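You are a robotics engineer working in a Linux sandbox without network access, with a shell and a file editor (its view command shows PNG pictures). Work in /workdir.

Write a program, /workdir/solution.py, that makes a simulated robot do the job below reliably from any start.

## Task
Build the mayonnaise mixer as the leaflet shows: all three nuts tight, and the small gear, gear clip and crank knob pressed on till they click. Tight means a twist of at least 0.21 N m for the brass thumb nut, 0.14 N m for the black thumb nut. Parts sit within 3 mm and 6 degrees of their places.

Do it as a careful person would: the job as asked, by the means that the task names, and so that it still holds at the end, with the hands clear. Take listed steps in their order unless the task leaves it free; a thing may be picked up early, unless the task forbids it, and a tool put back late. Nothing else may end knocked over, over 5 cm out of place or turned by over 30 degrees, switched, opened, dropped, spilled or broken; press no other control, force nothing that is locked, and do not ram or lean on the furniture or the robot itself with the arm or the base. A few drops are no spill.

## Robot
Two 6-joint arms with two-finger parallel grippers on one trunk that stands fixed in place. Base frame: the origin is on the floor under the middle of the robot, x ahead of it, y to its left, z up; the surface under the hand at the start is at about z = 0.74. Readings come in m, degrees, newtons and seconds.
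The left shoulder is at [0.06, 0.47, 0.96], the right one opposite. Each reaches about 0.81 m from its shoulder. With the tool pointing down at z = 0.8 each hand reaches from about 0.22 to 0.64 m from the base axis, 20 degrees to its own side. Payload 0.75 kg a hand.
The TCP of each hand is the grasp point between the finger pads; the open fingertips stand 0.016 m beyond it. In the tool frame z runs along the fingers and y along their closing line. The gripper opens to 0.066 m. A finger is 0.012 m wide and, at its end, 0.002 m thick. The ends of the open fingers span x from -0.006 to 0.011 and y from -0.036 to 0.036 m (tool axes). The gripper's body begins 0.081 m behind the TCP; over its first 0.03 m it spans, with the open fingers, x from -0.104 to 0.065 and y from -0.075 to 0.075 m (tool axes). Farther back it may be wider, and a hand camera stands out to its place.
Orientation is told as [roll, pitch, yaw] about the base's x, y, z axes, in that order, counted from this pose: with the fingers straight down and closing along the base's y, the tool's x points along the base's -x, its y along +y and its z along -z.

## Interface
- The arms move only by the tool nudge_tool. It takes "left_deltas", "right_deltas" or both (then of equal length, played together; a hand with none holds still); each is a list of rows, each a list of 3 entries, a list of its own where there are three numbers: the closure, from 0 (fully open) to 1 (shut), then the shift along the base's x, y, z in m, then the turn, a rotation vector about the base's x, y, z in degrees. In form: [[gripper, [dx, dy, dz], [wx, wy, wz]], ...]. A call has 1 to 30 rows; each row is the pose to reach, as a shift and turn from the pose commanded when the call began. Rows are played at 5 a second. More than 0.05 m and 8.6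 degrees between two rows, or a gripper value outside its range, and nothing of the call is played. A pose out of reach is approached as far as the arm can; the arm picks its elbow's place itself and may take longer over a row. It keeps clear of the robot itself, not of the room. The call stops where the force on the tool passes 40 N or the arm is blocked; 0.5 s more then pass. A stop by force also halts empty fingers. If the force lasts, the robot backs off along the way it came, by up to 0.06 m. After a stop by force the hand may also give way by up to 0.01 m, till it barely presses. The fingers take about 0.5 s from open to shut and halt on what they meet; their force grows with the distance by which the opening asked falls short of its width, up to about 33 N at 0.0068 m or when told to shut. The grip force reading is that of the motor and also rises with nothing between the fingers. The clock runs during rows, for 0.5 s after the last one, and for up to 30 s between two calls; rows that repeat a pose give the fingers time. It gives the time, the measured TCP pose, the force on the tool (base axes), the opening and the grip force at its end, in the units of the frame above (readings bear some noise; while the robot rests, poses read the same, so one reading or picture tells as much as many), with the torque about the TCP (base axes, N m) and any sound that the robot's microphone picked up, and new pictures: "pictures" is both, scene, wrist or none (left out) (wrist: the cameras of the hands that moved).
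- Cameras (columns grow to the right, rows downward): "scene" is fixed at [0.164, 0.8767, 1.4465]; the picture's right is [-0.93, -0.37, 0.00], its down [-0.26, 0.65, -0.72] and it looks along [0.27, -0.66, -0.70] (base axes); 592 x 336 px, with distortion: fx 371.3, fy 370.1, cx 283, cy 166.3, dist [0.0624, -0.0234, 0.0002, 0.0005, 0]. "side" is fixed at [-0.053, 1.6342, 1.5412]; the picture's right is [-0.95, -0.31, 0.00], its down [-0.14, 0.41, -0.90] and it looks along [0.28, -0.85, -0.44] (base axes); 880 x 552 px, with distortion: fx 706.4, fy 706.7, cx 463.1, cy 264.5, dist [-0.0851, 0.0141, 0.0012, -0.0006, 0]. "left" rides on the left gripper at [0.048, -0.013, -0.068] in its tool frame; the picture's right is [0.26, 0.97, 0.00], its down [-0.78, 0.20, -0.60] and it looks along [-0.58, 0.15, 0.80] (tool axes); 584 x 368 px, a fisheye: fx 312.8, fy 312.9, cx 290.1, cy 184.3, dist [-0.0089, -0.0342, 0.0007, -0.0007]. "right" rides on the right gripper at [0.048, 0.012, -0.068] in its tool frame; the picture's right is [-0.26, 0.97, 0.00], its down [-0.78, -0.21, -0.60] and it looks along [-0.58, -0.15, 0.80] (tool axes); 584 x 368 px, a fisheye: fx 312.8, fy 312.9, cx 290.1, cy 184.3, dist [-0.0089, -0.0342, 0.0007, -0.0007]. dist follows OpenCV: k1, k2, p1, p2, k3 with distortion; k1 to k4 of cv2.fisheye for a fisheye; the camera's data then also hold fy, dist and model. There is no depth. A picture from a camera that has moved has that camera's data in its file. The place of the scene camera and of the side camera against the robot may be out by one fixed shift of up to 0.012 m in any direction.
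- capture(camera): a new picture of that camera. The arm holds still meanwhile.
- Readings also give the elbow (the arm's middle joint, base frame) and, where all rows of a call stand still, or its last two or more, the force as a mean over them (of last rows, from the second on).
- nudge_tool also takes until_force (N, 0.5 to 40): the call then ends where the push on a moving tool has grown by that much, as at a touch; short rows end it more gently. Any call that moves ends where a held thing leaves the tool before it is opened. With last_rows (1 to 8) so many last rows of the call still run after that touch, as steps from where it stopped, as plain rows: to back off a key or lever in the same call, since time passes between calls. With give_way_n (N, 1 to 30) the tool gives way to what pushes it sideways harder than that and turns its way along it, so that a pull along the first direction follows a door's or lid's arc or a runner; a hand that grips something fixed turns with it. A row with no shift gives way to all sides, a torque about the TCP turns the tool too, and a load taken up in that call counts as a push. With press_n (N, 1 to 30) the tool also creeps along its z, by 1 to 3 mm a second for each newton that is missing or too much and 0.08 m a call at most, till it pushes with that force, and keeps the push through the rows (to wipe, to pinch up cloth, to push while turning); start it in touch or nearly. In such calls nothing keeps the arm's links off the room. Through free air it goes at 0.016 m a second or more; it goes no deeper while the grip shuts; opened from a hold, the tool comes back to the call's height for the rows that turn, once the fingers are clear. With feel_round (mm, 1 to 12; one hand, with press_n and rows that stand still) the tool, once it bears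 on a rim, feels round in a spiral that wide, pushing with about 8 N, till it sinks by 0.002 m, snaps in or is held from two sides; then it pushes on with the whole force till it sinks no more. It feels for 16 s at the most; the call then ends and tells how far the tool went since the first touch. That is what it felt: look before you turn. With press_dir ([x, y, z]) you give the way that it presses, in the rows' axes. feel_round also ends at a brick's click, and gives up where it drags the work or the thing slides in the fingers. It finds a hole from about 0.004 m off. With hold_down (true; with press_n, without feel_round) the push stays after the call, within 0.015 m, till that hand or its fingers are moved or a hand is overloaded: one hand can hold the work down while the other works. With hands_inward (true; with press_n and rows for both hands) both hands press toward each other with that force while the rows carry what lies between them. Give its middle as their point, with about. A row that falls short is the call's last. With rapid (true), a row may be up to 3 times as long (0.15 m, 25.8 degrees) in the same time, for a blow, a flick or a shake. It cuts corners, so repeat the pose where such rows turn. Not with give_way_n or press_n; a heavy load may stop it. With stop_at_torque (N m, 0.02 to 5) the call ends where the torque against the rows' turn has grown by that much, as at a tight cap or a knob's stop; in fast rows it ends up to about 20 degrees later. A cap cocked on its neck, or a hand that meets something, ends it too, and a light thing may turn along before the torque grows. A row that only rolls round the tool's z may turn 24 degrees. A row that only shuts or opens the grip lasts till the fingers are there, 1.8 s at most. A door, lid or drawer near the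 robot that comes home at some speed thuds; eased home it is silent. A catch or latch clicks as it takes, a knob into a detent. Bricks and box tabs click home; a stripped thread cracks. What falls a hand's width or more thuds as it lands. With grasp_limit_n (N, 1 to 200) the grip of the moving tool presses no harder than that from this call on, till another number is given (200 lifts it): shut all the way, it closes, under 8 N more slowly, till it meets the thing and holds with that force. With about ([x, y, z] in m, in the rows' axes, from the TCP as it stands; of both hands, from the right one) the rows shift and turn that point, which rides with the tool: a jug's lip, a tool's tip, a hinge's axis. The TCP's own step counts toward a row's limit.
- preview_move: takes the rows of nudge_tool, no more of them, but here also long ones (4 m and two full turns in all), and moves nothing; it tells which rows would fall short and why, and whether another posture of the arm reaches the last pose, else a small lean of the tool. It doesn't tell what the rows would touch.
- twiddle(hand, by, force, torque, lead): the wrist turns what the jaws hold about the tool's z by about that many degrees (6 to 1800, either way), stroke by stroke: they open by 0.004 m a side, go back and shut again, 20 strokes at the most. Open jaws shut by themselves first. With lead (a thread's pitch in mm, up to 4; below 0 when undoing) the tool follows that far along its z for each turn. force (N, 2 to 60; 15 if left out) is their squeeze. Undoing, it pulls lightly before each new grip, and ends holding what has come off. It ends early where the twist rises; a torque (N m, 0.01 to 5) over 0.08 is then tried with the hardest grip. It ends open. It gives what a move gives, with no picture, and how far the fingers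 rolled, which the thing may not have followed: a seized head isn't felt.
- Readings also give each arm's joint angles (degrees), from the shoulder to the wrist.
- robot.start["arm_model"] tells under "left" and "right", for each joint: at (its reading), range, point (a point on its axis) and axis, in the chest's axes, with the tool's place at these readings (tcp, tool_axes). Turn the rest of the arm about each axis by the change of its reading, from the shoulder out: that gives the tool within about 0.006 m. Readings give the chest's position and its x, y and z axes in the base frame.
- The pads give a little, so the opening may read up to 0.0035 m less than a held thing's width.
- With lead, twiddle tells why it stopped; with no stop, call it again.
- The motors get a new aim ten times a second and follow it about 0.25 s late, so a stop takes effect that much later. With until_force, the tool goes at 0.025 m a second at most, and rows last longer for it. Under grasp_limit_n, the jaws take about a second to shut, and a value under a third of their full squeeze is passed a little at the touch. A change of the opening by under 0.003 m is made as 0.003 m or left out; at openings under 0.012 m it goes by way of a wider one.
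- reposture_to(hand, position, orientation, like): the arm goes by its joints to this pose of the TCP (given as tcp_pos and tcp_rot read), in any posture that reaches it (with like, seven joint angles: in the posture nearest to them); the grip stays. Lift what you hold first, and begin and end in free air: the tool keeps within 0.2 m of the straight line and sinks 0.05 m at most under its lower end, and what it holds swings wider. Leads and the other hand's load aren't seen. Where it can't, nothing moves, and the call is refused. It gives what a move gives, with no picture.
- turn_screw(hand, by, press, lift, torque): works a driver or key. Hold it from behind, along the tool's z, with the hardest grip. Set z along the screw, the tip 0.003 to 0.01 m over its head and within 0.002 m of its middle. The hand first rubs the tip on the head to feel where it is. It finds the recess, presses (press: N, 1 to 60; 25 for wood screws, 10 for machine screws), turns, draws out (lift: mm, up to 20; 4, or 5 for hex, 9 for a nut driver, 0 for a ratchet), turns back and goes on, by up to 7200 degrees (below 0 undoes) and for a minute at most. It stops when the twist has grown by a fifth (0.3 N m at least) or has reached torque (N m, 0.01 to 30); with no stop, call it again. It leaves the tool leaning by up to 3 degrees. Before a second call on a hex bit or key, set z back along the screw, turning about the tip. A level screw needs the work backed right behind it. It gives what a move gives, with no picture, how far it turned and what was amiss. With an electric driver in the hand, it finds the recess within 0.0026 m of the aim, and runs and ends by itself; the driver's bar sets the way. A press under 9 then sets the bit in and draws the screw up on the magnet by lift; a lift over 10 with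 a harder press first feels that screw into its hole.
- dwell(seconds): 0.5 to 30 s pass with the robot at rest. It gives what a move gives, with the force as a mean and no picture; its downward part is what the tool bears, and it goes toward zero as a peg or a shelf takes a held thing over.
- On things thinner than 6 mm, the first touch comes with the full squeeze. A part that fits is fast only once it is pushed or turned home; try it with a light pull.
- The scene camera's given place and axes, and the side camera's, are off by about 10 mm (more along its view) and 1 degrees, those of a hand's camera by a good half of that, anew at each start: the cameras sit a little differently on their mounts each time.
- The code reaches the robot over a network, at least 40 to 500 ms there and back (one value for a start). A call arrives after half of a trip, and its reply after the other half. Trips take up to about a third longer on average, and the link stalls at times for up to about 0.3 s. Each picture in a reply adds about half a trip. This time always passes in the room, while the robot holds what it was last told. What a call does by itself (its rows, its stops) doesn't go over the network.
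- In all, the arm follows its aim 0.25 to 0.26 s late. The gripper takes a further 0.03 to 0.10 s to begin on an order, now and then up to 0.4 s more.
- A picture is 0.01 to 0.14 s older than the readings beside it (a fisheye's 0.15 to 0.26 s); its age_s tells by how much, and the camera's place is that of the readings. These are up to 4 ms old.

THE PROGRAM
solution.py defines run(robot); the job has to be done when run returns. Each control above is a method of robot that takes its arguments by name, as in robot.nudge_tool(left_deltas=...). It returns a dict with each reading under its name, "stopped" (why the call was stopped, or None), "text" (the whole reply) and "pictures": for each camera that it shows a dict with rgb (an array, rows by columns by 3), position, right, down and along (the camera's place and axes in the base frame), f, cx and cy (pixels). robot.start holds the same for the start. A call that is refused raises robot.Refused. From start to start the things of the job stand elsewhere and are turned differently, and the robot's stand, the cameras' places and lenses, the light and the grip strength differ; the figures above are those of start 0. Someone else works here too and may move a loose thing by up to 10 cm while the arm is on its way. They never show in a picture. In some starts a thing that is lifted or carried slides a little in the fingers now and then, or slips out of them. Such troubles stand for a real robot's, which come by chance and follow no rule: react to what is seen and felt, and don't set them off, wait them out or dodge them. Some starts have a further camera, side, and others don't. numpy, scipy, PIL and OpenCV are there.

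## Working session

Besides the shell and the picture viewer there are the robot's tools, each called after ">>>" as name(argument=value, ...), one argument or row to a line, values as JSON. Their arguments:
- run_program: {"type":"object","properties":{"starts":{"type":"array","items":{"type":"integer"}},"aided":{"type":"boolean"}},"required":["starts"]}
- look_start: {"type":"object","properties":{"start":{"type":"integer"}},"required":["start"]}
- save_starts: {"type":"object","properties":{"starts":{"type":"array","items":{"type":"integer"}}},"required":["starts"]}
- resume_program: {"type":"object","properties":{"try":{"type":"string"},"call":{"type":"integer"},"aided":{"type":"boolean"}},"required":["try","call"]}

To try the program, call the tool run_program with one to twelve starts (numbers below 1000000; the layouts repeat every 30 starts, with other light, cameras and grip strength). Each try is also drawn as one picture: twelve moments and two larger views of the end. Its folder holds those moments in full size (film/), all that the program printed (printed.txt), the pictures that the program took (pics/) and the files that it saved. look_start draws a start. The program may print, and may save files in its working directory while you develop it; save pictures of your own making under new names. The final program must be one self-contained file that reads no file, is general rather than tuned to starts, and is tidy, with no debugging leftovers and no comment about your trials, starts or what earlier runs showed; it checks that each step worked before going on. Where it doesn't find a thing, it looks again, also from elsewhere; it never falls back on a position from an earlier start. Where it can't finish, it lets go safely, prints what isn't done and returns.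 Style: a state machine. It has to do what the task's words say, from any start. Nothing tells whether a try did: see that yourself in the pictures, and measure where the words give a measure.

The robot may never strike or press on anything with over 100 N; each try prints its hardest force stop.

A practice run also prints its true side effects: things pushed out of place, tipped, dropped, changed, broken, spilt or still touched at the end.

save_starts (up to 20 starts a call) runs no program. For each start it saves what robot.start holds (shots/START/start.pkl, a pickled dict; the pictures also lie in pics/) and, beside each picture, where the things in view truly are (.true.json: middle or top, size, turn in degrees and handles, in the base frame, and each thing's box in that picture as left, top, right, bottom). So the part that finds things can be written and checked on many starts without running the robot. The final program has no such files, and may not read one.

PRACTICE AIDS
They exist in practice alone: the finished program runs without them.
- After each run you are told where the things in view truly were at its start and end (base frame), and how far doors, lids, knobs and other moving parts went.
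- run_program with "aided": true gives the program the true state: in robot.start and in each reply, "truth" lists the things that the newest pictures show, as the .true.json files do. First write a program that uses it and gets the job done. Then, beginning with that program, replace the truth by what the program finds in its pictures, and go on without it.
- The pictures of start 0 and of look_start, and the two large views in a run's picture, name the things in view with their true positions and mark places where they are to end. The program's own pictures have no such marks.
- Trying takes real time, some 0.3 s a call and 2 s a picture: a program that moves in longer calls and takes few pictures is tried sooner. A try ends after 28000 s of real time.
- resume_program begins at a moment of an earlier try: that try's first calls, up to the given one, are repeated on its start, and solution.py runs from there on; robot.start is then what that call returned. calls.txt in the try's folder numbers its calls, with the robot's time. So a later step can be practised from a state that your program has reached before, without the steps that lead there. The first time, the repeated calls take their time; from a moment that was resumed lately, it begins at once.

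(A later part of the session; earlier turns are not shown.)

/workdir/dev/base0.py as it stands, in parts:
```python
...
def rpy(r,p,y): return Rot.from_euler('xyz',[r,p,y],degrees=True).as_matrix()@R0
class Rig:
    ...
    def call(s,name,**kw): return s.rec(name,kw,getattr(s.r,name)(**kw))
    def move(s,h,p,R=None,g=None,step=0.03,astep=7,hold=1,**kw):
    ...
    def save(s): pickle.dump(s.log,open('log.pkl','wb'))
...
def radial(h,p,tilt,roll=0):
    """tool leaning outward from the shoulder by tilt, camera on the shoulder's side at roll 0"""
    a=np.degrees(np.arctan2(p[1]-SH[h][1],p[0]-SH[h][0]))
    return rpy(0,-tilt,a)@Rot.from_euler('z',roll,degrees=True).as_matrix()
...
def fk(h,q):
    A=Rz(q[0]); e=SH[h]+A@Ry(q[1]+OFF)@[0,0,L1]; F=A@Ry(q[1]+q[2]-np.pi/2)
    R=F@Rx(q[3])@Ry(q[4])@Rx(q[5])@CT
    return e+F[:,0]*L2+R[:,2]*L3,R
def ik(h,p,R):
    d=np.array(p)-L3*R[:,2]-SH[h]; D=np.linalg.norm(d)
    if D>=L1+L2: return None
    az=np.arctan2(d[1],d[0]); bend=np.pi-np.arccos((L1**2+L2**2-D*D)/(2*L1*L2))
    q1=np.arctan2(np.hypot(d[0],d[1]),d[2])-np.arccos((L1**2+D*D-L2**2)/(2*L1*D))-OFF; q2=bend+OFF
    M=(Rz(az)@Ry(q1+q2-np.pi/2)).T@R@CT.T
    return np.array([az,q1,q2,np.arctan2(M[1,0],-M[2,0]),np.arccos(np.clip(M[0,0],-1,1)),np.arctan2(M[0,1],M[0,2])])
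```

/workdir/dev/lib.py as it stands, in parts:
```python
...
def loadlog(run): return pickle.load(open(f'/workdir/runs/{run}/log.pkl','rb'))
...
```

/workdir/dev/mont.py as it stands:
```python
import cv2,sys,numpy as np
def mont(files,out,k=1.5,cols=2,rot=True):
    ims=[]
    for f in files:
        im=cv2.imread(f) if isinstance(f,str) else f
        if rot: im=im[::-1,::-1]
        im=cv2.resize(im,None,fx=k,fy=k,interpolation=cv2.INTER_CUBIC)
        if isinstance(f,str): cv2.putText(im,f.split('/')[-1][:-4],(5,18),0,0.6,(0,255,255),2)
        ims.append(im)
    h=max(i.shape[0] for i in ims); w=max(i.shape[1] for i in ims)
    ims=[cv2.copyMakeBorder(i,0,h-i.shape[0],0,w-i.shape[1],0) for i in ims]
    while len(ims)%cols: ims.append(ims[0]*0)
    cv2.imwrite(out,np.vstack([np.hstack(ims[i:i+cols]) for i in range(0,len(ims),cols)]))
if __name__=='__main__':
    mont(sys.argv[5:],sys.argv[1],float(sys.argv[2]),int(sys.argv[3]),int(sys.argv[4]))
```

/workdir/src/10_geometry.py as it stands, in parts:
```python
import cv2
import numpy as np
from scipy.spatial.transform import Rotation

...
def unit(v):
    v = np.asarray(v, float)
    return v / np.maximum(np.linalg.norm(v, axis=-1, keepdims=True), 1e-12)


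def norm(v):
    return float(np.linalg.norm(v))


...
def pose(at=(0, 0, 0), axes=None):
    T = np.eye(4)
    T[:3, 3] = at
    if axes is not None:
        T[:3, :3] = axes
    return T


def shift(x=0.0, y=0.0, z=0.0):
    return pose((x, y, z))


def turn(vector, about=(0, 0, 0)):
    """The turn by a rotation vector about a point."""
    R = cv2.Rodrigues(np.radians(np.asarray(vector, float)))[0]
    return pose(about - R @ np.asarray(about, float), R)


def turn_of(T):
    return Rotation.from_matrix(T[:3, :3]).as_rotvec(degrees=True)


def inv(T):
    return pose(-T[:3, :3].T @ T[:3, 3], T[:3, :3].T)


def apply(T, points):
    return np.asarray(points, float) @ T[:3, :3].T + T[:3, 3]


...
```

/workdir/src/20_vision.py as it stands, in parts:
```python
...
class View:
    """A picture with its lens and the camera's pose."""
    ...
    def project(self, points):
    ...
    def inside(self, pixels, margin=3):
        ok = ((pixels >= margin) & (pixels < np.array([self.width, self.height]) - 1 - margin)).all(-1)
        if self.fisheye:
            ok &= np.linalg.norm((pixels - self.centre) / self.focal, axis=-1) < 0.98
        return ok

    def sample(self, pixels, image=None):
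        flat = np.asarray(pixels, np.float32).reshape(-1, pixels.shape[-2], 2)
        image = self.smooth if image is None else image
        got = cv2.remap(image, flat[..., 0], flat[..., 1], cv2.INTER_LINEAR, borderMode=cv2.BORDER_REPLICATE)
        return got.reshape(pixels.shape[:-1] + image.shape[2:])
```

View /workdir/v/a.png

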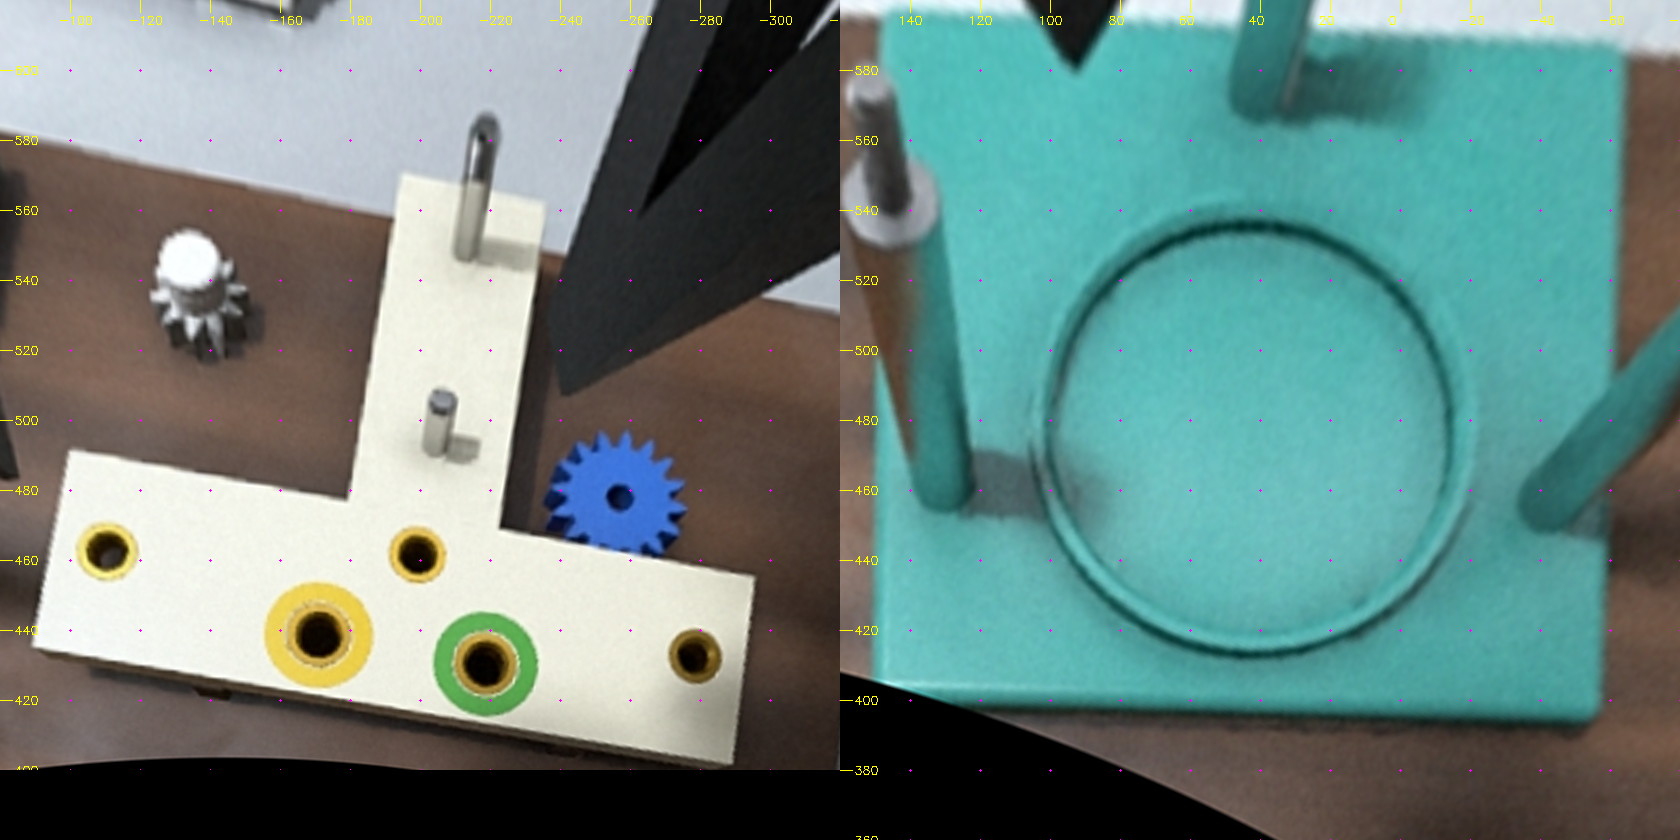

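```bash
cd /workdir && cat >> src/20_vision.py <<'E'
class Shape:
    """Points on a thing's edges, and the solids that hide them. An edge with a radius is seen by its outline."""

    def __init__(self, spacing=1.5):
        self.spacing = spacing
        self.edges = np.zeros((0, 8))    # point, tangent, radius of the rounding, weight
        self.tubes = []
        self.hulls = []

    def curve(self, points, tangents, radius=0.0, weight=1.0):
        ones = np.ones(len(points))
        for side in ((1, -1) if np.any(radius) else (1,)):
            rows = np.column_stack([points, unit(tangents) * ones[:, None], side * radius * ones, weight * ones])
            self.edges = np.vstack([self.edges, rows])
        return self

    def line(self, a, b, radius=0.0, weight=1.0, end_radius=None):
        a, b = np.array(a, float), np.array(b, float)
        count = max(2, int(norm(b - a) / self.spacing))
        share = (np.arange(count) + 0.5) / count
        if end_radius is not None:
            radius = radius + share * (end_radius - radius)
        return self.curve(a + share[:, None] * (b - a), b - a, radius, weight)

    def outline(self, corners, z, radius=0.0, weight=1.0):
        for a, b in zip(corners, corners[1:] + corners[:1]):
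            self.line((*a, z), (*b, z), radius, weight)
        return self

    def circle(self, r, z, at=(0, 0), radius=0.0, weight=1.0):
        a = np.linspace(0, 2 * np.pi, max(16, int(2 * np.pi * r / self.spacing)), endpoint=False)
        points = np.column_stack([at[0] + r * np.cos(a), at[1] + r * np.sin(a), z + 0 * a])
        return self.curve(points, np.column_stack([-np.sin(a), np.cos(a), 0 * a]), radius, weight)

    def tube(self, r, z0, z1, at=(0, 0), bore=0.0):
        self.tubes.append((at[0], at[1], z0, z1, r, bore))
        return self

    def rod(self, r, z0, z1, at=(0, 0), bore=0.0, weight=1.0):
        return self.line((*at, z0), (*at, z1), r, weight).tube(r, z0, z1, at, bore)

    def hull(self, corners):
        self.hulls.append(np.unique(ConvexHull(corners).equations.round(6), axis=0))
        return self

    def box(self, x0, x1, y0, y1, z0, z1):
        return self.hull([(x, y, z) for x in (x0, x1) for y in (y0, y1) for z in (z0, z1)])

    def add(self, other, z=0.0, at=(0, 0)):
        """Takes in another shape, shifted to its place."""
        offset = np.array([*at, z])
        self.edges = np.vstack([self.edges, other.edges + np.r_[offset, np.zeros(5)]])
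        self.tubes += [(x + at[0], y + at[1], a + z, b + z, r, bore) for x, y, a, b, r, bore in other.tubes]
        self.hulls += [np.column_stack([h[:, :3], h[:, 3] - h[:, :3] @ offset]) for h in other.hulls]
        return self

    def contour(self, eye):
        """The edge points as seen from the eye, all in the shape's own frame."""
        points, tangents, radius = self.edges[:, :3], self.edges[:, 3:6], self.edges[:, 6:7]
        to_eye = eye - points
        to_eye -= (to_eye * tangents).sum(1, keepdims=True) * tangents
        share = np.minimum(np.abs(radius) / (np.linalg.norm(to_eye, axis=1, keepdims=True) + 1e-9), 0.999)
        to_eye = unit(to_eye)
        return points + np.abs(radius) * share * to_eye + radius * np.sqrt(1 - share ** 2) * np.cross(tangents, to_eye)

    def hides(self, points, eye, skin=0.25):
        """Which points are hidden from the eye. The solids are taken smaller by the skin."""
        way = eye - points
        way = np.where(np.abs(way) < 1e-9, 1e-9, way)
        hidden = np.zeros(len(points), bool)
        for x, y, z0, z1, r, bore in self.tubes:
            p, w = points[:, :2] - (x, y), way[:, :2]
            a, b = (w * w).sum(1), (p * w).sum(1)
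            root = np.sqrt(np.maximum(b * b - a * ((p * p).sum(1) - (r - skin) ** 2), 0))
            low, high = (z0 + skin - points[:, 2]) / way[:, 2], (z1 - skin - points[:, 2]) / way[:, 2]
            enter = np.maximum(np.maximum((-b - root) / a, np.minimum(low, high)), 0)
            leave = np.minimum(np.minimum((-b + root) / a, np.maximum(low, high)), 1)
            out = np.maximum(*(np.linalg.norm(p + t[:, None] * w, axis=1) for t in (enter, leave)))
            hidden |= (enter < leave) & (out > (bore + skin if bore else -1))
        for planes in self.hulls:
            rate = way @ planes[:, :3].T
            t = -(points @ planes[:, :3].T + planes[:, 3] + skin) / np.where(np.abs(rate) < 1e-9, 1e-9, rate)
            hidden |= np.where(rate < 0, t, 0).max(1, initial=0) < np.where(rate >= 0, t, 1).min(1, initial=1)
        return hidden


def hidden_in(view, points, others=()):
    """Which points are hidden by the fingers or by other (shape, pose) pairs."""
    eye = view.pose[:3, 3]
    hidden = np.zeros(len(points), bool)
    for shape, T in [(shape, view.pose @ T) for shape, T in view.blockers] + list(others):
        back = inv(T)
        hidden |= shape.hides(apply(back, points), apply(back, eye), skin=-0.8)
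    return hidden


def seen_edges(view, shape, T, others=()):
    """The shape's visible edge points: their numbers, places in its frame, pixels and normals in the picture."""
    eye = apply(inv(T), view.pose[:3, 3])
    points = shape.contour(eye)
    pixels = view.project(apply(T, points))
    along = view.project(apply(T, points + 0.2 * shape.edges[:, 3:6])) - pixels
    ok = view.inside(pixels) & (np.linalg.norm(along, axis=1) * np.linalg.norm(points - eye, axis=1) > 12)
    ok[ok] = ~shape.hides(points[ok], eye)
    ok[ok] = ~hidden_in(view, apply(T, points[ok]), others)
    return np.flatnonzero(ok), points[ok], pixels[ok], unit(along[ok])[:, ::-1] * (1, -1)


def edges_across(view, pixels, normals, reach):
    """Along each normal: the offsets in pixels at which the picture has an edge, and how clear each is (0 to 1)."""
    steps = np.arange(-reach - 1, reach + 1.01, 0.5)
    line = pixels[:, None] + steps[None, :, None] * normals[:, None]
    aside = 1.2 * normals[:, None, ::-1] * (1, -1)
    left, middle, right = (view.sample(line + side * aside) for side in (-1, 0, 1))
    profile = (left + middle + right) / 3
    slope = np.linalg.norm(profile[:, 2:] - profile[:, :-2], axis=2)
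    skew = np.linalg.norm(right - left, axis=2)[:, 2:-2] / 2.4
    before, here, after = slope[:, :-2], slope[:, 1:-1], slope[:, 2:]
    peak = (here >= before) & (here > after)
    offsets = steps[2:-2] + 0.25 * (before - after) / np.where(peak, before - 2 * here + after, -1e9)
    strength = np.maximum(here - 1.5 * skew - 1.5, 0) * peak
    return offsets, strength / (strength + 10)


@dataclass
class Fit:
    pose: np.ndarray
    score: float       # the share of the expected edges that the picture has
    count: int
    spread: np.ndarray    # covariance of shift and turn, in the shape's axes


def nudged(T, step, pivot):
    return T @ shift(*step[:3]) @ turn(step[3:], pivot)


def fit_shape(view, shape, guess, doubt, reach=6.0, others=(), start=None, pivot=(0, 0, 0)):
    """Moves the shape so that its edges lie on the picture's. Doubt: how far the guess may be off along and
    about its own axes; reach: how far, in pixels, the start may be off."""
    T = guess if start is None else start
    pivot = np.asarray(pivot, float)
    prior = np.diag(1 / np.square(np.asarray(doubt, float) + 1e-3))
    result = Fit(T, 0.0, 0, np.linalg.inv(prior))
    for width in [w for w in (12.0, 6.0, 3.0) if w < reach * 0.75][::-1][::-1][:0] + sorted({reach, *(w for w in (8.0, 4.0, 2.5, 2.0) if w < reach)}, reverse=True):
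        index, points, pixels, normals = seen_edges(view, shape, T, others)
        if len(index) < 8:
            return result
        offsets, clear = edges_across(view, pixels, normals, np.ceil(width + 1))
        slopes = np.column_stack([((view.project(apply(nudged(T, step, pivot), points)) - pixels) * normals).sum(1)
                                  for step in 0.01 * np.eye(6)]) / 0.01
        off = inv(guess) @ T
        so_far = np.r_[apply(off, pivot) - pivot, turn_of(off)]
        weights = shape.edges[index, 7] * min(1.0, 150 / len(index))
        step = np.zeros(6)
        for sigma in np.geomspace(width / 2, max(width / 4.5, 0.45), 5):
            miss = offsets - (slopes @ step)[:, None]
            likely = clear * np.exp(-0.5 * (miss / sigma) ** 2)
            total = likely.sum(1)
            trust = weights / (total + 0.25) / sigma ** 2
            normal = (slopes * (trust * total)[:, None]).T @ slopes + prior
            step += np.linalg.solve(normal, slopes.T @ (trust * (likely * miss).sum(1)) - prior @ (so_far + step))
        T = nudged(T, step, pivot)
        found = (np.minimum(1.6 * clear, 1) * np.exp(-0.5 * ((offsets - (slopes @ step)[:, None]) / 0.8) ** 2)).max(1)
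        result = Fit(T, float(found @ weights / weights.sum()), len(index), np.linalg.inv(normal))
    return result


E
sed -i 's/for width in \[w for w in (12.0, 6.0, 3.0) if w < reach \* 0.75\]\[::-1\]\[::-1\]\[:0\] + sorted/for width in sorted/' src/20_vision.py
sed -i 's/^import cv2$/from dataclasses import dataclass\n\nimport cv2/; s/^from scipy.spatial.transform import Rotation/from scipy.spatial import ConvexHull\nfrom scipy.spatial.transform import Rotation/' src/10_geometry.py
cat >> dev/lib.py <<'E'
def draw(v,items,k=3,crop=None,others=(),rot=False):
    im=cv2.resize(np.ascontiguousarray(v.rgb[:,:,::-1]),None,fx=k,fy=k,interpolation=cv2.INTER_CUBIC)
    cols=[(255,0,255),(0,255,0),(0,255,255),(255,255,0),(0,0,255)]
    for j,(s,T) in enumerate(items):
        i,P,uv,n=seen_edges(v,s,T,others)
        for u in uv: cv2.circle(im,tuple(np.round(((u+.5)*k-.5)*16).astype(int)),int(0.9*16),cols[j%5],-1,cv2.LINE_AA,4)
    if crop is not None:
        (cx,cy),w,h=crop
        im=cv2.getRectSubPix(im,(int(w*k),int(h*k)),(float(int(cx*k)),float(int(cy*k))))
    return im[::-1,::-1].copy() if rot else im
def zoom(v,c,w,h,k): return draw(v,[],k,(c,w,h))
E
python3 - <<'E'
exec(open('dev/lib.py').read())
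import pickle
ims=[]
for s,h in ((0,'left'),(6,'left'),(1,'right')):
    L=loadlog(f'005_start{s}')
    V=[View(p) for e in L for hh,p in e['pics'].items() if hh==h]
    m=np.percentile(np.stack([v.rgb for v in V]),50,axis=0); 
    ims.append(np.clip((m[:,:,::-1]/255)**0.6*255,0,255).astype(np.uint8))
L=loadlog('004_start0'); ims.append((((L[-1]['pics']['left']['rgb'][:,:,::-1])/255)**0.6*255).astype(np.uint8))
for im in ims:
    for x in range(0,584,50):
        for y in range(0,368,50): im[y,x]=(0,0,255)
mont(ims,'v/a.png',1.6,2,0)
E
```

```text
(no output)
```

View /workdir/v/a.png

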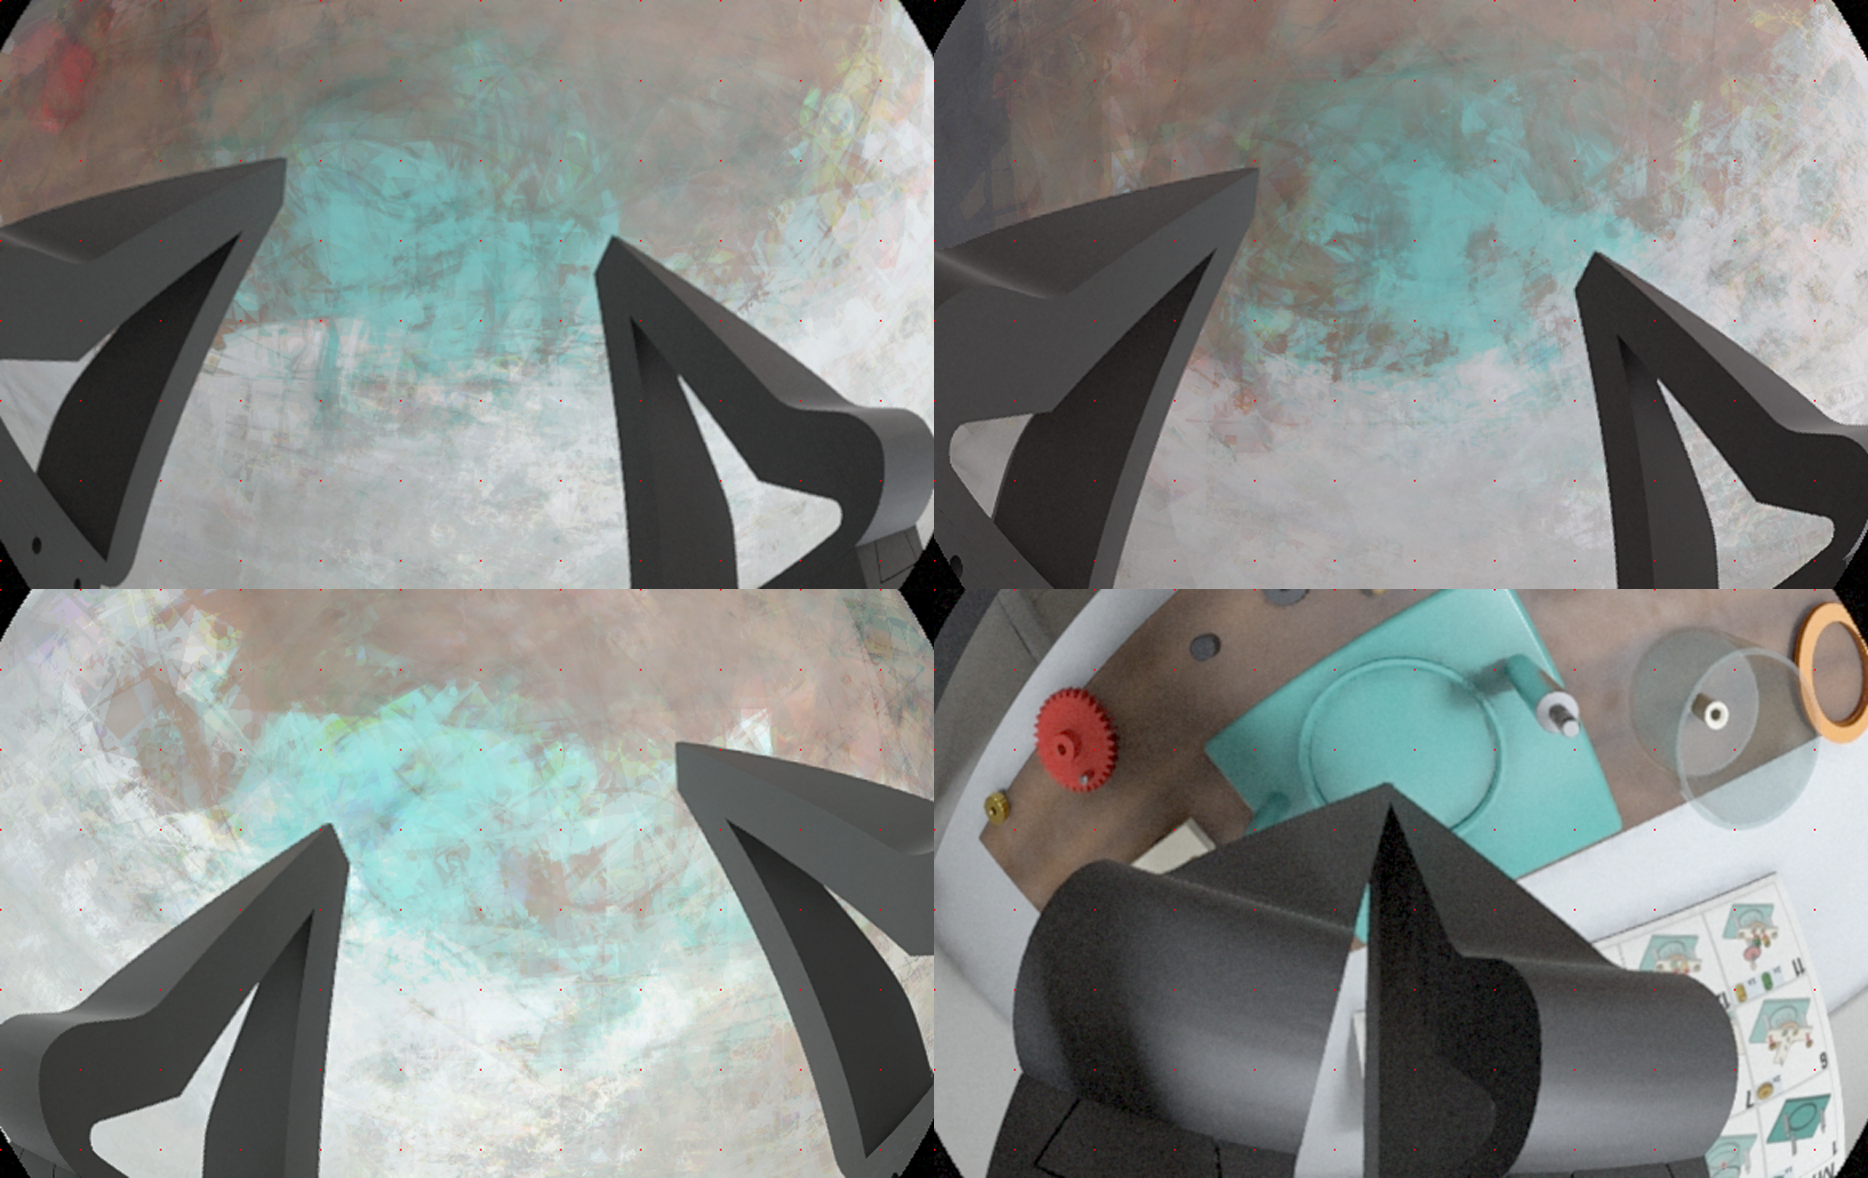

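```bash
cd /workdir && sed -i "s/^        print(h,'t',rep\['t'\],'to'.*$/        if rep['stopped'] or 'reach' in rep['text']: print(h,rep['t'],rep['stopped'],[l for l in rep['text'].split(chr(10)) if 'reach' in l])/" dev/base0.py && cat >> dev/base0.py <<'E'
def both(g,path,**kw):
    """path: list of {hand:(p,R)}"""
    a={}
    for h in path[0]:
        p0,Ra=g.cmd[h]
        a[h+'_deltas']=[[g.g[h],list(w[h][0]-p0),list(Rot.from_matrix(w[h][1]@Ra.T).as_rotvec(degrees=True))] for w in path]
        g.cmd[h]=path[-1][h]
    rep=g.call('nudge_tool',**a,**kw)
    if rep['stopped'] or 'reach' in rep['text']: print(rep['t'],rep['stopped'],[l for l in rep['text'].split(chr(10)) if 'reach' in l])
    return rep
E
cat dev/base0.py > solution.py; cat >> solution.py <<'E'
def run(robot):
    g=Rig(robot); rng=np.random.default_rng(1); H=('left','right'); SG={'left':1,'right':-1}
    for h in H: g.move(h,[0.33,SG[h]*0.3,1.08],rpy(0,0,0))
    # fingers against the wall
    for h in H:
        p=[0.5,SG[h]*0.47,1.2]; g.move(h,p,rpy(0,-50,0))
    for c in (0,0.2,0.4,0.6,0.8,1.0,0.7,0.3,0.0):
        g.g={h:c for h in H}; both(g,[dict(g.cmd)]*5,pictures='wrist'); g.log[-1]['tag']='finger'
    for pi,(x,y,z,tilt) in enumerate(((0.4,0.45,1.0,0),(0.42,0.14,0.97,0),(0.55,0.16,0.97,25))):
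        q={}
        for h in H:
            p=np.array([x,SG[h]*y,z]); R=radial(h,p,tilt); g.move(h,p,R); q[h]=ik(h,p,R)
        if pi==1:
            for i in range(4): g.call('dwell',seconds=2); g.log[-1]['tag']='dwell'
        for d in list(np.arange(0.25,2.1,0.25))+list(np.arange(1.75,-2.1,-0.25))+list(np.arange(-1.75,0.1,0.25)):
            both(g,[{h:fk(h,q[h]+np.radians(d)*np.array([.6,.7,1,1,1.5,1])) for h in H}]*2); g.log[-1]['tag']=f'stair{pi}'
        for i in range(8):
            e=np.radians(rng.normal(0,0.25,6))
            amp=np.radians([1.0,1.4,2,2,3,2])
            path=[{h:fk(h,q[h]+e+amp*a*(-1)**j) for h in H} for j,a in enumerate(np.linspace(1,0,12))]
            both(g,path+path[-1:]); g.log[-1]['tag']=f'dither{pi}'
    g.save()
E
```

```text
(no output)
```

>>> run_program(
  starts=[0,6],
  aided=true,
)

```text
start 0: the program crashed; ended at 68 s after 48 calls; force stops 0; side effects: none; picture: runs/006_start0/film.png
truly, at the start (base frame, m): mixer jar middle [0.525, 0.238, 0.789], turned -90.0 degrees; beater middle [0.336, 0.233, 0.808], turned 26.0 degrees; splash collar middle [0.545, 0.384, 0.759], turned -7.0 degrees; gear deck middle [0.504, -0.202, 0.785], turned -90.0 degrees; middle gear middle [0.506, -0.262, 0.757], turned 103.0 degrees; large gear middle [0.321, -0.149, 0.763], turned -94.0 degrees; oil dripper middle [0.439, 0.346, 0.778], turned 125.0 degrees; drip needle middle [0.434, 0.469, 0.746], turned 47.0 degrees; lemon dripper middle [0.387, 0.407, 0.778], turned -72.0 degrees; drip needle middle [0.417, 0.585, 0.746], turned 17.0 degrees; brass thumb nut middle [0.3, -0.275, 0.759], turned -39.0 degrees; brass thumb nut middle [0.489, -0.363, 0.75], turned 66.0 degrees; small gear middle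 [0.545, -0.124, 0.762], turned -90.0 degrees; gear clip middle [0.34, -0.017, 0.759], turned -90.0 degrees; black thumb nut middle [0.34, 0.048, 0.759], turned -90.0 degrees; crank knob middle [0.349, 0.092, 0.762], turned 117.0 degrees
truly, at the end (base frame, m): mixer jar middle [0.525, 0.238, 0.789], turned -90.0 degrees; beater middle [0.336, 0.233, 0.808], turned 26.0 degrees; splash collar middle [0.545, 0.384, 0.759], turned -7.0 degrees; gear deck middle [0.504, -0.202, 0.785], turned -90.0 degrees; middle gear middle [0.506, -0.262, 0.757], turned 103.0 degrees; large gear middle [0.321, -0.149, 0.763], turned -94.0 degrees; oil dripper middle [0.439, 0.346, 0.778], turned 125.0 degrees; drip needle middle [0.434, 0.469, 0.746], turned 47.0 degrees; lemon dripper middle [0.387, 0.407, 0.778], turned -72.0 degrees; drip needle middle [0.417, 0.585, 0.746], turned 17.0 degrees; brass thumb nut middle [0.3, -0.275, 0.759], turned -39.0 degrees; brass thumb nut middle [0.489, -0.363, 0.75], turned 66.0 degrees; small gear middle [0.545, -0.124, 0.762], turned -90.0 degrees; gear clip middle [0.34, -0.017, 0.759], turned -90.0 degrees; black thumb nut middle [0.34, 0.048, 0.759], turned -90.0 degrees; crank knob middle [0.349, 0.092, 0.762], turned 117.0 degrees
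Traceback (most recent call last):
  File "solution.py", line 83, in run
    both(g,path+path[-1:]); g.log[-1]['tag']=f'dither{pi}'
    ~~~~^^^^^^^^^^^^^^^^^^
  File "solution.py", line 60, in both
    rep=g.call('nudge_tool',**a,**kw)
  File "solution.py", line 15, in call
    def call(s,name,**kw): return s.rec(name,kw,getattr(s.r,name)(**kw))
                                                ~~~~~~~~~~~~~~~~~^^^^^^
Refused: row 2 steps farther than a row can; nothing moved

start 6: the program crashed; ended at 85 s after 48 calls; force stops 0; side effects: none; picture: runs/006_start6/film.png
truly, at the start (base frame, m): mixer jar middle [0.525, 0.088, 0.789], turned -90.0 degrees; beater middle [0.337, 0.089, 0.808], turned 66.0 degrees; splash collar middle [0.549, 0.226, 0.759], turned 86.0 degrees; gear deck middle [0.505, -0.352, 0.785], turned -90.0 degrees; middle gear middle [0.721, -0.383, 0.745], turned -5.0 degrees; large gear middle [0.334, -0.264, 0.763], turned -1.0 degrees; oil dripper middle [0.312, 0.232, 0.778], turned -36.0 degrees; drip needle middle [0.38, 0.206, 0.758], turned 162.0 degrees; lemon dripper middle [0.333, 0.284, 0.778], turned 87.0 degrees; drip needle middle [0.314, 0.165, 0.758], turned -118.0 degrees; brass thumb nut middle [0.334, -0.432, 0.759], turned -91.0 degrees; brass thumb nut middle [0.356, -0.511, 0.753], turned -67.0 degrees; small gear middle [0.624, -0.365, 0.75], turned -25.0 degrees; gear clip middle [0.367, -0.155, 0.759], turned -157.0 degrees; black thumb nut middle [0.34, -0.102, 0.759], turned -90.0 degrees; crank knob middle [0.34, -0.037, 0.781], turned -90.0 degrees
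truly, at the end (base frame, m): mixer jar middle [0.525, 0.088, 0.789], turned -90.0 degrees; beater middle [0.337, 0.089, 0.808], turned 66.0 degrees; splash collar middle [0.549, 0.226, 0.759], turned 86.0 degrees; gear deck middle [0.505, -0.352, 0.785], turned -90.0 degrees; middle gear middle [0.721, -0.383, 0.745], turned -5.0 degrees; large gear middle [0.334, -0.264, 0.763], turned -1.0 degrees; oil dripper middle [0.312, 0.232, 0.778], turned -36.0 degrees; drip needle middle [0.38, 0.206, 0.758], turned 162.0 degrees; lemon dripper middle [0.333, 0.284, 0.778], turned 87.0 degrees; drip needle middle [0.314, 0.165, 0.758], turned -118.0 degrees; brass thumb nut middle [0.334, -0.432, 0.759], turned -91.0 degrees; brass thumb nut middle [0.356, -0.511, 0.753], turned -67.0 degrees; small gear middle [0.624, -0.365, 0.75], turned -25.0 degrees; gear clip middle [0.367, -0.155, 0.759], turned -157.0 degrees; black thumb nut middle [0.34, -0.102, 0.759], turned -90.0 degrees; crank knob middle [0.34, -0.037, 0.781], turned -90.0 degrees
Traceback (most recent call last):
  File "solution.py", line 83, in run
    both(g,path+path[-1:]); g.log[-1]['tag']=f'dither{pi}'
    ~~~~^^^^^^^^^^^^^^^^^^
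  File "solution.py", line 60, in both
    rep=g.call('nudge_tool',**a,**kw)
  File "solution.py", line 15, in call
    def call(s,name,**kw): return s.rec(name,kw,getattr(s.r,name)(**kw))
                                                ~~~~~~~~~~~~~~~~~^^^^^^
Refused: row 2 steps farther than a row can; nothing moved
```

```bash
cd /workdir && cat >> dev/base0.py <<'E'
def run(robot):
    import traceback
    g=Rig(robot)
    try: main(g,robot)
    except Exception: print(traceback.format_exc()[-500:])
    g.save()
E
cat dev/base0.py > solution.py; cat >> solution.py <<'E'
def main(g,robot):
    rng=np.random.default_rng(1); H=('left','right'); SG={'left':1,'right':-1}
    for h in H: g.move(h,[0.33,SG[h]*0.3,1.08],rpy(0,0,0))
    for pi,(x,y,z,tilt) in enumerate(((0.4,0.45,1.0,0),(0.42,0.14,0.97,0),(0.55,0.16,0.97,25))):
        q={}
        for h in H:
            p=np.array([x,SG[h]*y,z]); R=radial(h,p,tilt); g.move(h,p,R); q[h]=ik(h,p,R)
        if pi==1:
            for i in range(4): g.call('dwell',seconds=2); g.log[-1]['tag']='dwell'
        for d in list(np.arange(0.25,2.1,0.25))+list(np.arange(1.75,-2.1,-0.25))+list(np.arange(-1.75,0.1,0.25)):
            both(g,[{h:fk(h,q[h]+np.radians(d)*np.array([.6,.7,1,1,1.5,1])) for h in H}]*2); g.log[-1]['tag']=f'stair{pi}'
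        for i in range(8):
            e=np.radians(rng.normal(0,0.25,6))
            amp=np.radians([0.8,1.0,-1.6,1.6,2.4,-1.5])
            path=[{h:fk(h,q[h]+e+amp*a*(-1)**(j//2)) for h in H} for j,a in enumerate(np.repeat(np.linspace(1,0,7),2))]
            both(g,path); g.log[-1]['tag']=f'dither{pi}'
E
python3 dev/mont.py v/a.png 1 3 0 $(ls runs/006_start6/pics/*_left.png | sed -n 2,7p)
```

```text
(no output)
```

>>> run_program(
  starts=[0],
  aided=true,
)

```text
start 0: the program ran to its end; ended at 219 s after 132 calls; force stops 0; side effects: none; picture: runs/007_start0/film.png
truly, at the start (base frame, m): mixer jar middle [0.525, 0.238, 0.789], turned -90.0 degrees; beater middle [0.336, 0.233, 0.808], turned 26.0 degrees; splash collar middle [0.545, 0.384, 0.759], turned -7.0 degrees; gear deck middle [0.504, -0.202, 0.785], turned -90.0 degrees; middle gear middle [0.506, -0.262, 0.757], turned 103.0 degrees; large gear middle [0.321, -0.149, 0.763], turned -94.0 degrees; oil dripper middle [0.439, 0.346, 0.778], turned 125.0 degrees; drip needle middle [0.434, 0.469, 0.746], turned 47.0 degrees; lemon dripper middle [0.387, 0.407, 0.778], turned -72.0 degrees; drip needle middle [0.417, 0.585, 0.746], turned 17.0 degrees; brass thumb nut middle [0.3, -0.275, 0.759], turned -39.0 degrees; brass thumb nut middle [0.489, -0.363, 0.75], turned 66.0 degrees; small gear middle [0.545, -0.124, 0.762], turned -90.0 degrees; gear clip middle [0.34, -0.017, 0.759], turned -90.0 degrees; black thumb nut middle [0.34, 0.048, 0.759], turned -90.0 degrees; crank knob middle [0.349, 0.092, 0.762], turned 117.0 degrees
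truly, at the end (base frame, m): mixer jar middle [0.525, 0.238, 0.789], turned -90.0 degrees; beater middle [0.336, 0.233, 0.808], turned 26.0 degrees; splash collar middle [0.545, 0.384, 0.759], turned -7.0 degrees; gear deck middle [0.504, -0.202, 0.785], turned -90.0 degrees; middle gear middle [0.506, -0.262, 0.757], turned 103.0 degrees; large gear middle [0.321, -0.149, 0.763], turned -94.0 degrees; oil dripper middle [0.439, 0.346, 0.778], turned 125.0 degrees; drip needle middle [0.434, 0.469, 0.746], turned 47.0 degrees; lemon dripper middle [0.387, 0.407, 0.778], turned -72.0 degrees; drip needle middle [0.417, 0.585, 0.746], turned 17.0 degrees; brass thumb nut middle [0.3, -0.275, 0.759], turned -39.0 degrees; brass thumb nut middle [0.489, -0.363, 0.75], turned 66.0 degrees; small gear middle [0.545, -0.124, 0.762], turned -90.0 degrees; gear clip middle [0.34, -0.017, 0.759], turned -90.0 degrees; black thumb nut middle [0.34, 0.048, 0.759], turned -90.0 degrees; crank knob middle [0.349, 0.092, 0.762], turned 117.0 degrees
```

View /workdir/v/a.png

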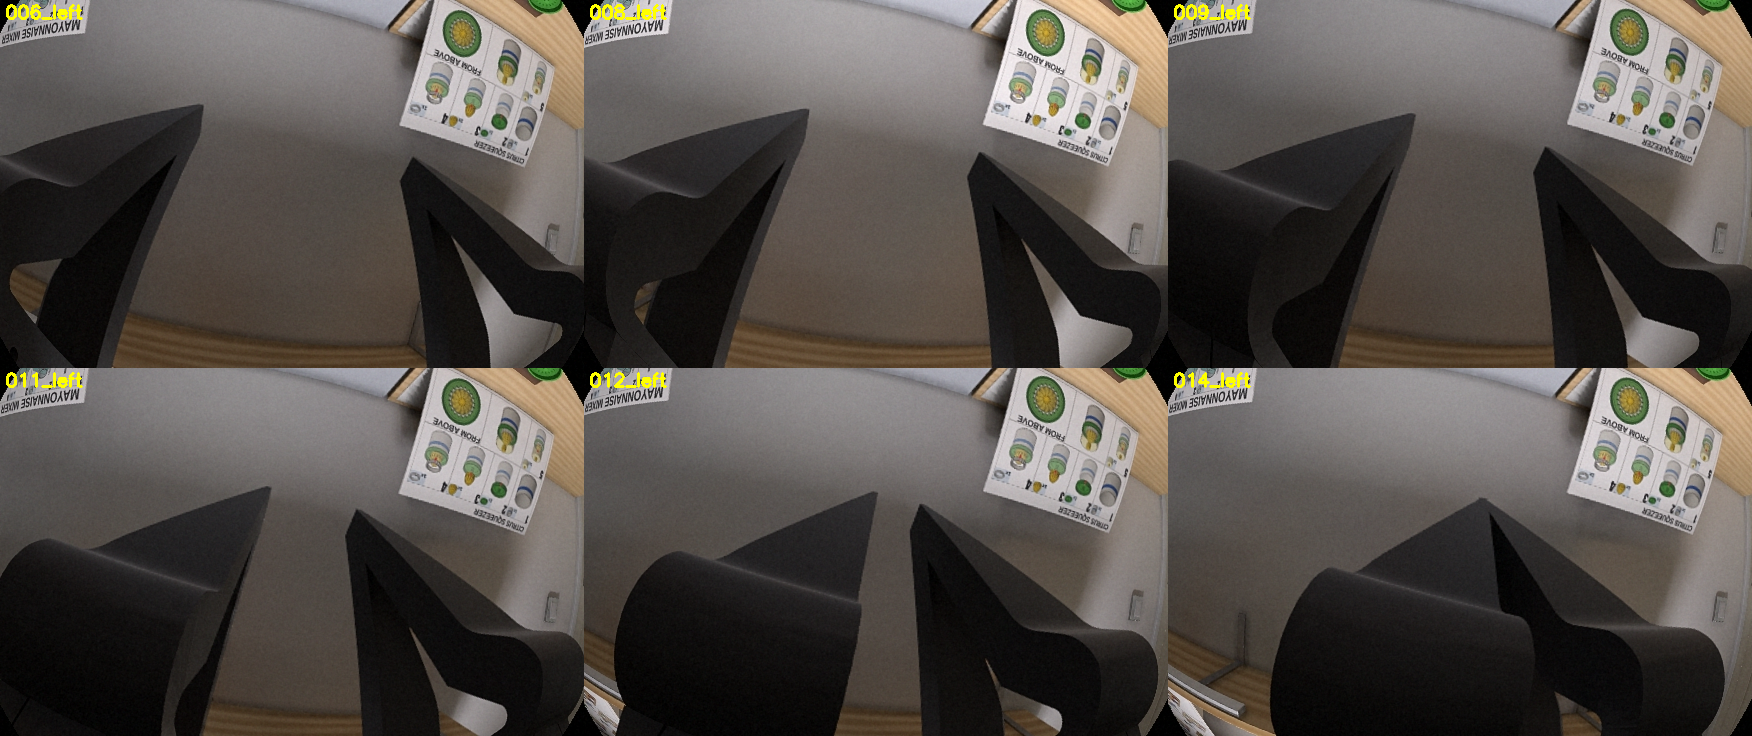

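```bash
cd /workdir && python3 - <<'E'
exec(open('dev/base0.py').read())
np.set_printoptions(precision=2,suppress=True,linewidth=170)
L=pickle.load(open('runs/007_start0/log.pkl','rb'))
h='left'
def qq(e,h):
    qm=ik(h,e['rep'][h+'_tcp_pos'],rpy(*e['rep'][h+'_tcp_rot'])); qc=ik(h,*e['cmd'][h])
    return np.degrees(qc),np.degrees(qm)
q0=None
for i,e in enumerate(L):
    t=e.get('tag')
    if t in('dwell','stair1','dither1'):
        qc,qm=qq(e,h)
        if q0 is None: q0=qc
        if t!='stair1' or i%2==0: print(t,qc-q0,qm-q0,np.array(e['rep'][h+'_joint angles'])[[0,1,3,4,5,6]],(np.array(e['rep'][h+'_tcp_pos'])-e['cmd'][h][0])*1000)
for h in('left','right'):
  for pi in range(3):
    S=np.array([qq(e,h) for e in L if e.get('tag')==f'stair{pi}']); d=S[:,1]-S[:,0]
    up=d[6:8].mean(0); dn=d[20:24].mean(0)
    D=np.array([qq(e,h) for e in L if e.get('tag')==f'dither{pi}']); dd=D[:,1]-D[:,0]
    print(h,pi,'band',(dn-up)/2,'sag',(dn+up)/2,'dither',dd.mean(0),dd.std(0))
E
```

```text
dwell [0. 0. 0. 0. 0. 0.] [ 0.56 -0.01  0.01 -0.7   0.41  0.22] [42.  27.1 68.6  0.7 84.7 -0.2] [0.5 2.7 0.1]
dwell [0. 0. 0. 0. 0. 0.] [ 0.55  0.03 -0.07 -0.7   0.44  0.21] [42.  27.2 68.5  0.7 84.7 -0.2] [0.6 2.5 0.1]
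dwell [0. 0. 0. 0. 0. 0.] [ 0.53  0.08 -0.14 -0.7   0.47  0.18] [42.  27.2 68.5  0.7 84.7 -0.3] [0.6 2.2 0.1]
dwell [0. 0. 0. 0. 0. 0.] [ 0.52  0.12 -0.22 -0.7   0.5   0.17] [42.  27.2 68.5  0.7 84.7 -0.3] [0.7 2.  0.1]
stair1 [0.15 0.17 0.25 0.25 0.38 0.25] [ 0.52  0.09  0.13 -0.5   0.29  0.46] [42.  27.2 68.7  0.5 84.6 -0.5] [ 0.94 -0.13  1.37]
stair1 [0.45 0.53 0.75 0.75 1.12 0.75] [0.57 0.13 1.02 0.23 0.85 0.74] [42.  27.2 69.6 -0.3 85.1 -0.8] [-0.69 -0.51  1.89]
stair1 [0.75 0.87 1.25 1.25 1.88 1.25] [0.89 0.24 1.72 0.7  1.42 1.62] [41.6 27.4 70.3 -0.7 85.6 -1.6] [-0.82 -0.33  2.84]
stair1 [1.05 1.23 1.75 1.75 2.63 1.75] [1.05 0.54 2.53 0.87 2.01 1.78] [41.5 27.8 71.  -0.9 86.4 -1.9] [-2.86 -1.56  1.62]
stair1 [1.05 1.23 1.75 1.75 2.63 1.75] [1.22 0.86 2.63 1.43 2.36 2.11] [41.3 28.  71.2 -1.4 86.6 -2.1] [-1.96  2.04 -1.38]
stair1 [0.75 0.87 1.25 1.25 1.88 1.25] [1.21 0.88 2.48 0.85 1.52 1.63] [41.3 28.  71.1 -0.8 85.8 -1.7] [-1.42  4.47 -6.16]
stair1 [0.45 0.53 0.75 0.75 1.12 0.75] [0.94 0.87 1.93 0.4  1.09 1.4 ] [41.6 28.  70.6 -0.4 85.3 -1.4] [-1.69  5.39 -8.81]
stair1 [0.15 0.17 0.25 0.25 0.38 0.25] [ 0.67  0.75  1.64 -0.26  0.12  0.98] [41.8 28.  70.1  0.3 84.5 -1. ] [ -1.86   5.17 -11.93]
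stair1 [-0.15 -0.17 -0.25 -0.25 -0.38 -0.25] [ 0.3   0.61  0.86 -0.7  -0.77  0.57] [42.2 27.8 69.4  0.7 83.5 -0.6] [ -0.72   3.72 -12.52]
stair1 [-0.45 -0.53 -0.75 -0.75 -1.13 -0.75] [ 0.22  0.43  0.28 -1.41 -1.02 -0.03] [42.3 27.6 68.9  1.4 83.2  0. ] [ -0.77   5.43 -13.67]
stair1 [-0.75 -0.87 -1.25 -1.25 -1.87 -1.25] [-0.13  0.02  0.   -1.79 -2.04 -0.4 ] [42.6 27.2 68.5  1.8 82.4  0.3] [ -0.52   5.29 -14.49]
stair1 [-1.05 -1.22 -1.75 -1.75 -2.63 -1.75] [-0.52 -0.22 -0.74 -2.42 -2.71 -1.38] [43.  26.9 67.8  2.4 81.6  1.3] [ -0.66   3.8  -14.28]
stair1 [-1.05 -1.22 -1.75 -1.75 -2.63 -1.75] [-0.76 -0.59 -0.76 -2.38 -3.32 -1.49] [43.3 26.6 67.8  2.4 81.   1.5] [ -0.46   1.   -10.78]
stair1 [-0.75 -0.87 -1.25 -1.25 -1.87 -1.25] [-0.73 -0.61 -0.74 -2.01 -2.4  -1.36] [43.3 26.6 67.8  2.  82.   1.3] [-1.72 -1.81 -4.89]
stair1 [-0.45 -0.53 -0.75 -0.75 -1.13 -0.75] [-0.58 -0.59 -0.63 -1.48 -1.   -0.72] [43.1 26.6 68.   1.5 83.3  0.7] [-3.17 -2.07 -0.07]
stair1 [-0.15 -0.17 -0.25 -0.25 -0.38 -0.25] [-0.23 -0.6   0.26 -0.8  -0.47 -0.36] [42.7 26.6 68.8  0.8 83.9  0.2] [-3.12 -0.68  0.98]
dither1 [ 0.15  0.22  0.08 -0.2   0.18 -0.13] [ 0.4   0.21  0.93 -0.9  -0.04  0.28] [42.1 27.4 69.4  0.9 84.3 -0.3] [-2.19  1.57 -4.29]
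dither1 [ 0.22 -0.27  0.23 -0.01 -0.31 -0.08] [ 0.36 -0.11  1.24 -0.7  -0.93  0.23] [42.2 27.1 69.8  0.7 83.4 -0.3] [-2.24  0.41 -6.59]
dither1 [ 0.01  0.07 -0.25 -0.28  0.05 -0.12] [ 0.19  0.16  0.58 -0.8  -0.05  0.16] [42.3 27.3 69.2  0.8 84.2 -0.2] [-2.43  1.78 -5.1 ]
dither1 [ 0.06  0.19 -0.41  0.06  0.31 -0.07] [ 0.09  0.44  0.26 -0.7  -0.1   0.25] [42.4 27.7 68.7  0.7 84.3 -0.3] [-2.54 -0.92 -5.63]
dither1 [-0.2   0.19  0.06  0.22 -0.09 -0.37] [ 0.16  0.38  0.86 -0.4  -0.34  0.29] [42.4 27.6 69.4  0.4 84.  -0.3] [-1.11  2.25 -5.77]
dither1 [-0.03 -0.11  0.19  0.05 -0.41 -0.3 ] [ 0.29 -0.19  1.36 -0.6  -0.86  0.25] [42.2 27.  69.9  0.6 83.4 -0.3] [-2.02  2.47 -5.34]
dither1 [ 0.22  0.17 -0.16 -0.    0.11  0.12] [ 0.46  0.27  1.12 -0.69 -0.29  0.62] [42.1 27.5 69.6  0.7 84.1 -0.7] [-3.08  2.3  -7.48]
dither1 [ 0.22  0.06 -0.02 -0.06  0.26 -0.56] [ 0.59  0.25  0.51 -0.71 -0.07 -0.15] [41.9 27.4 69.1  0.7 84.2  0.1] [-0.1   1.34 -4.38]
left 0 band [0.16 0.54 0.36 0.18 0.14 0.21] sag [ 0.41 -0.22  0.33 -0.67  0.23  0.51] dither [ 0.41 -0.22  0.19 -0.72  0.14  0.63] [0.12 0.09 0.15 0.09 0.11 0.1 ]
left 1 band [0.29 0.78 0.26 0.06 0.18 0.34] sag [ 0.23  0.12  0.92 -0.63 -0.35  0.29] dither [ 0.24  0.11  0.89 -0.66 -0.35  0.43] [0.11 0.1  0.23 0.07 0.15 0.12]
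left 2 band [0.32 0.76 0.35 0.06 0.05 0.22] sag [ 0.21  0.29  1.17 -0.65 -0.37  0.64] dither [ 0.22  0.44  1.01 -0.91 -0.48  0.74] [0.06 0.09 0.16 0.13 0.17 0.14]
right 0 band [0.23 0.62 0.42 0.26 0.01 0.03] sag [-0.5  -0.02 -0.73  1.16  1.03 -0.58] dither [-0.49 -0.13 -0.46  1.16  0.85 -0.71] [0.13 0.13 0.17 0.08 0.17 0.13]
right 1 band [0.18 0.85 0.2  0.28 0.1  0.09] sag [-0.46  0.58 -0.62  1.14  0.78 -0.55] dither [-0.56  0.67 -0.63  1.17  0.69 -0.67] [0.08 0.11 0.18 0.09 0.2  0.09]
right 2 band [0.31 1.   0.06 0.18 0.19 0.19] sag [-0.41  0.58 -0.07  1.55  0.56 -1.19] dither [-0.47  0.86 -0.27  1.59  0.59 -1.31] [0.08 0.17 0.3  0.15 0.22 0.17]
```

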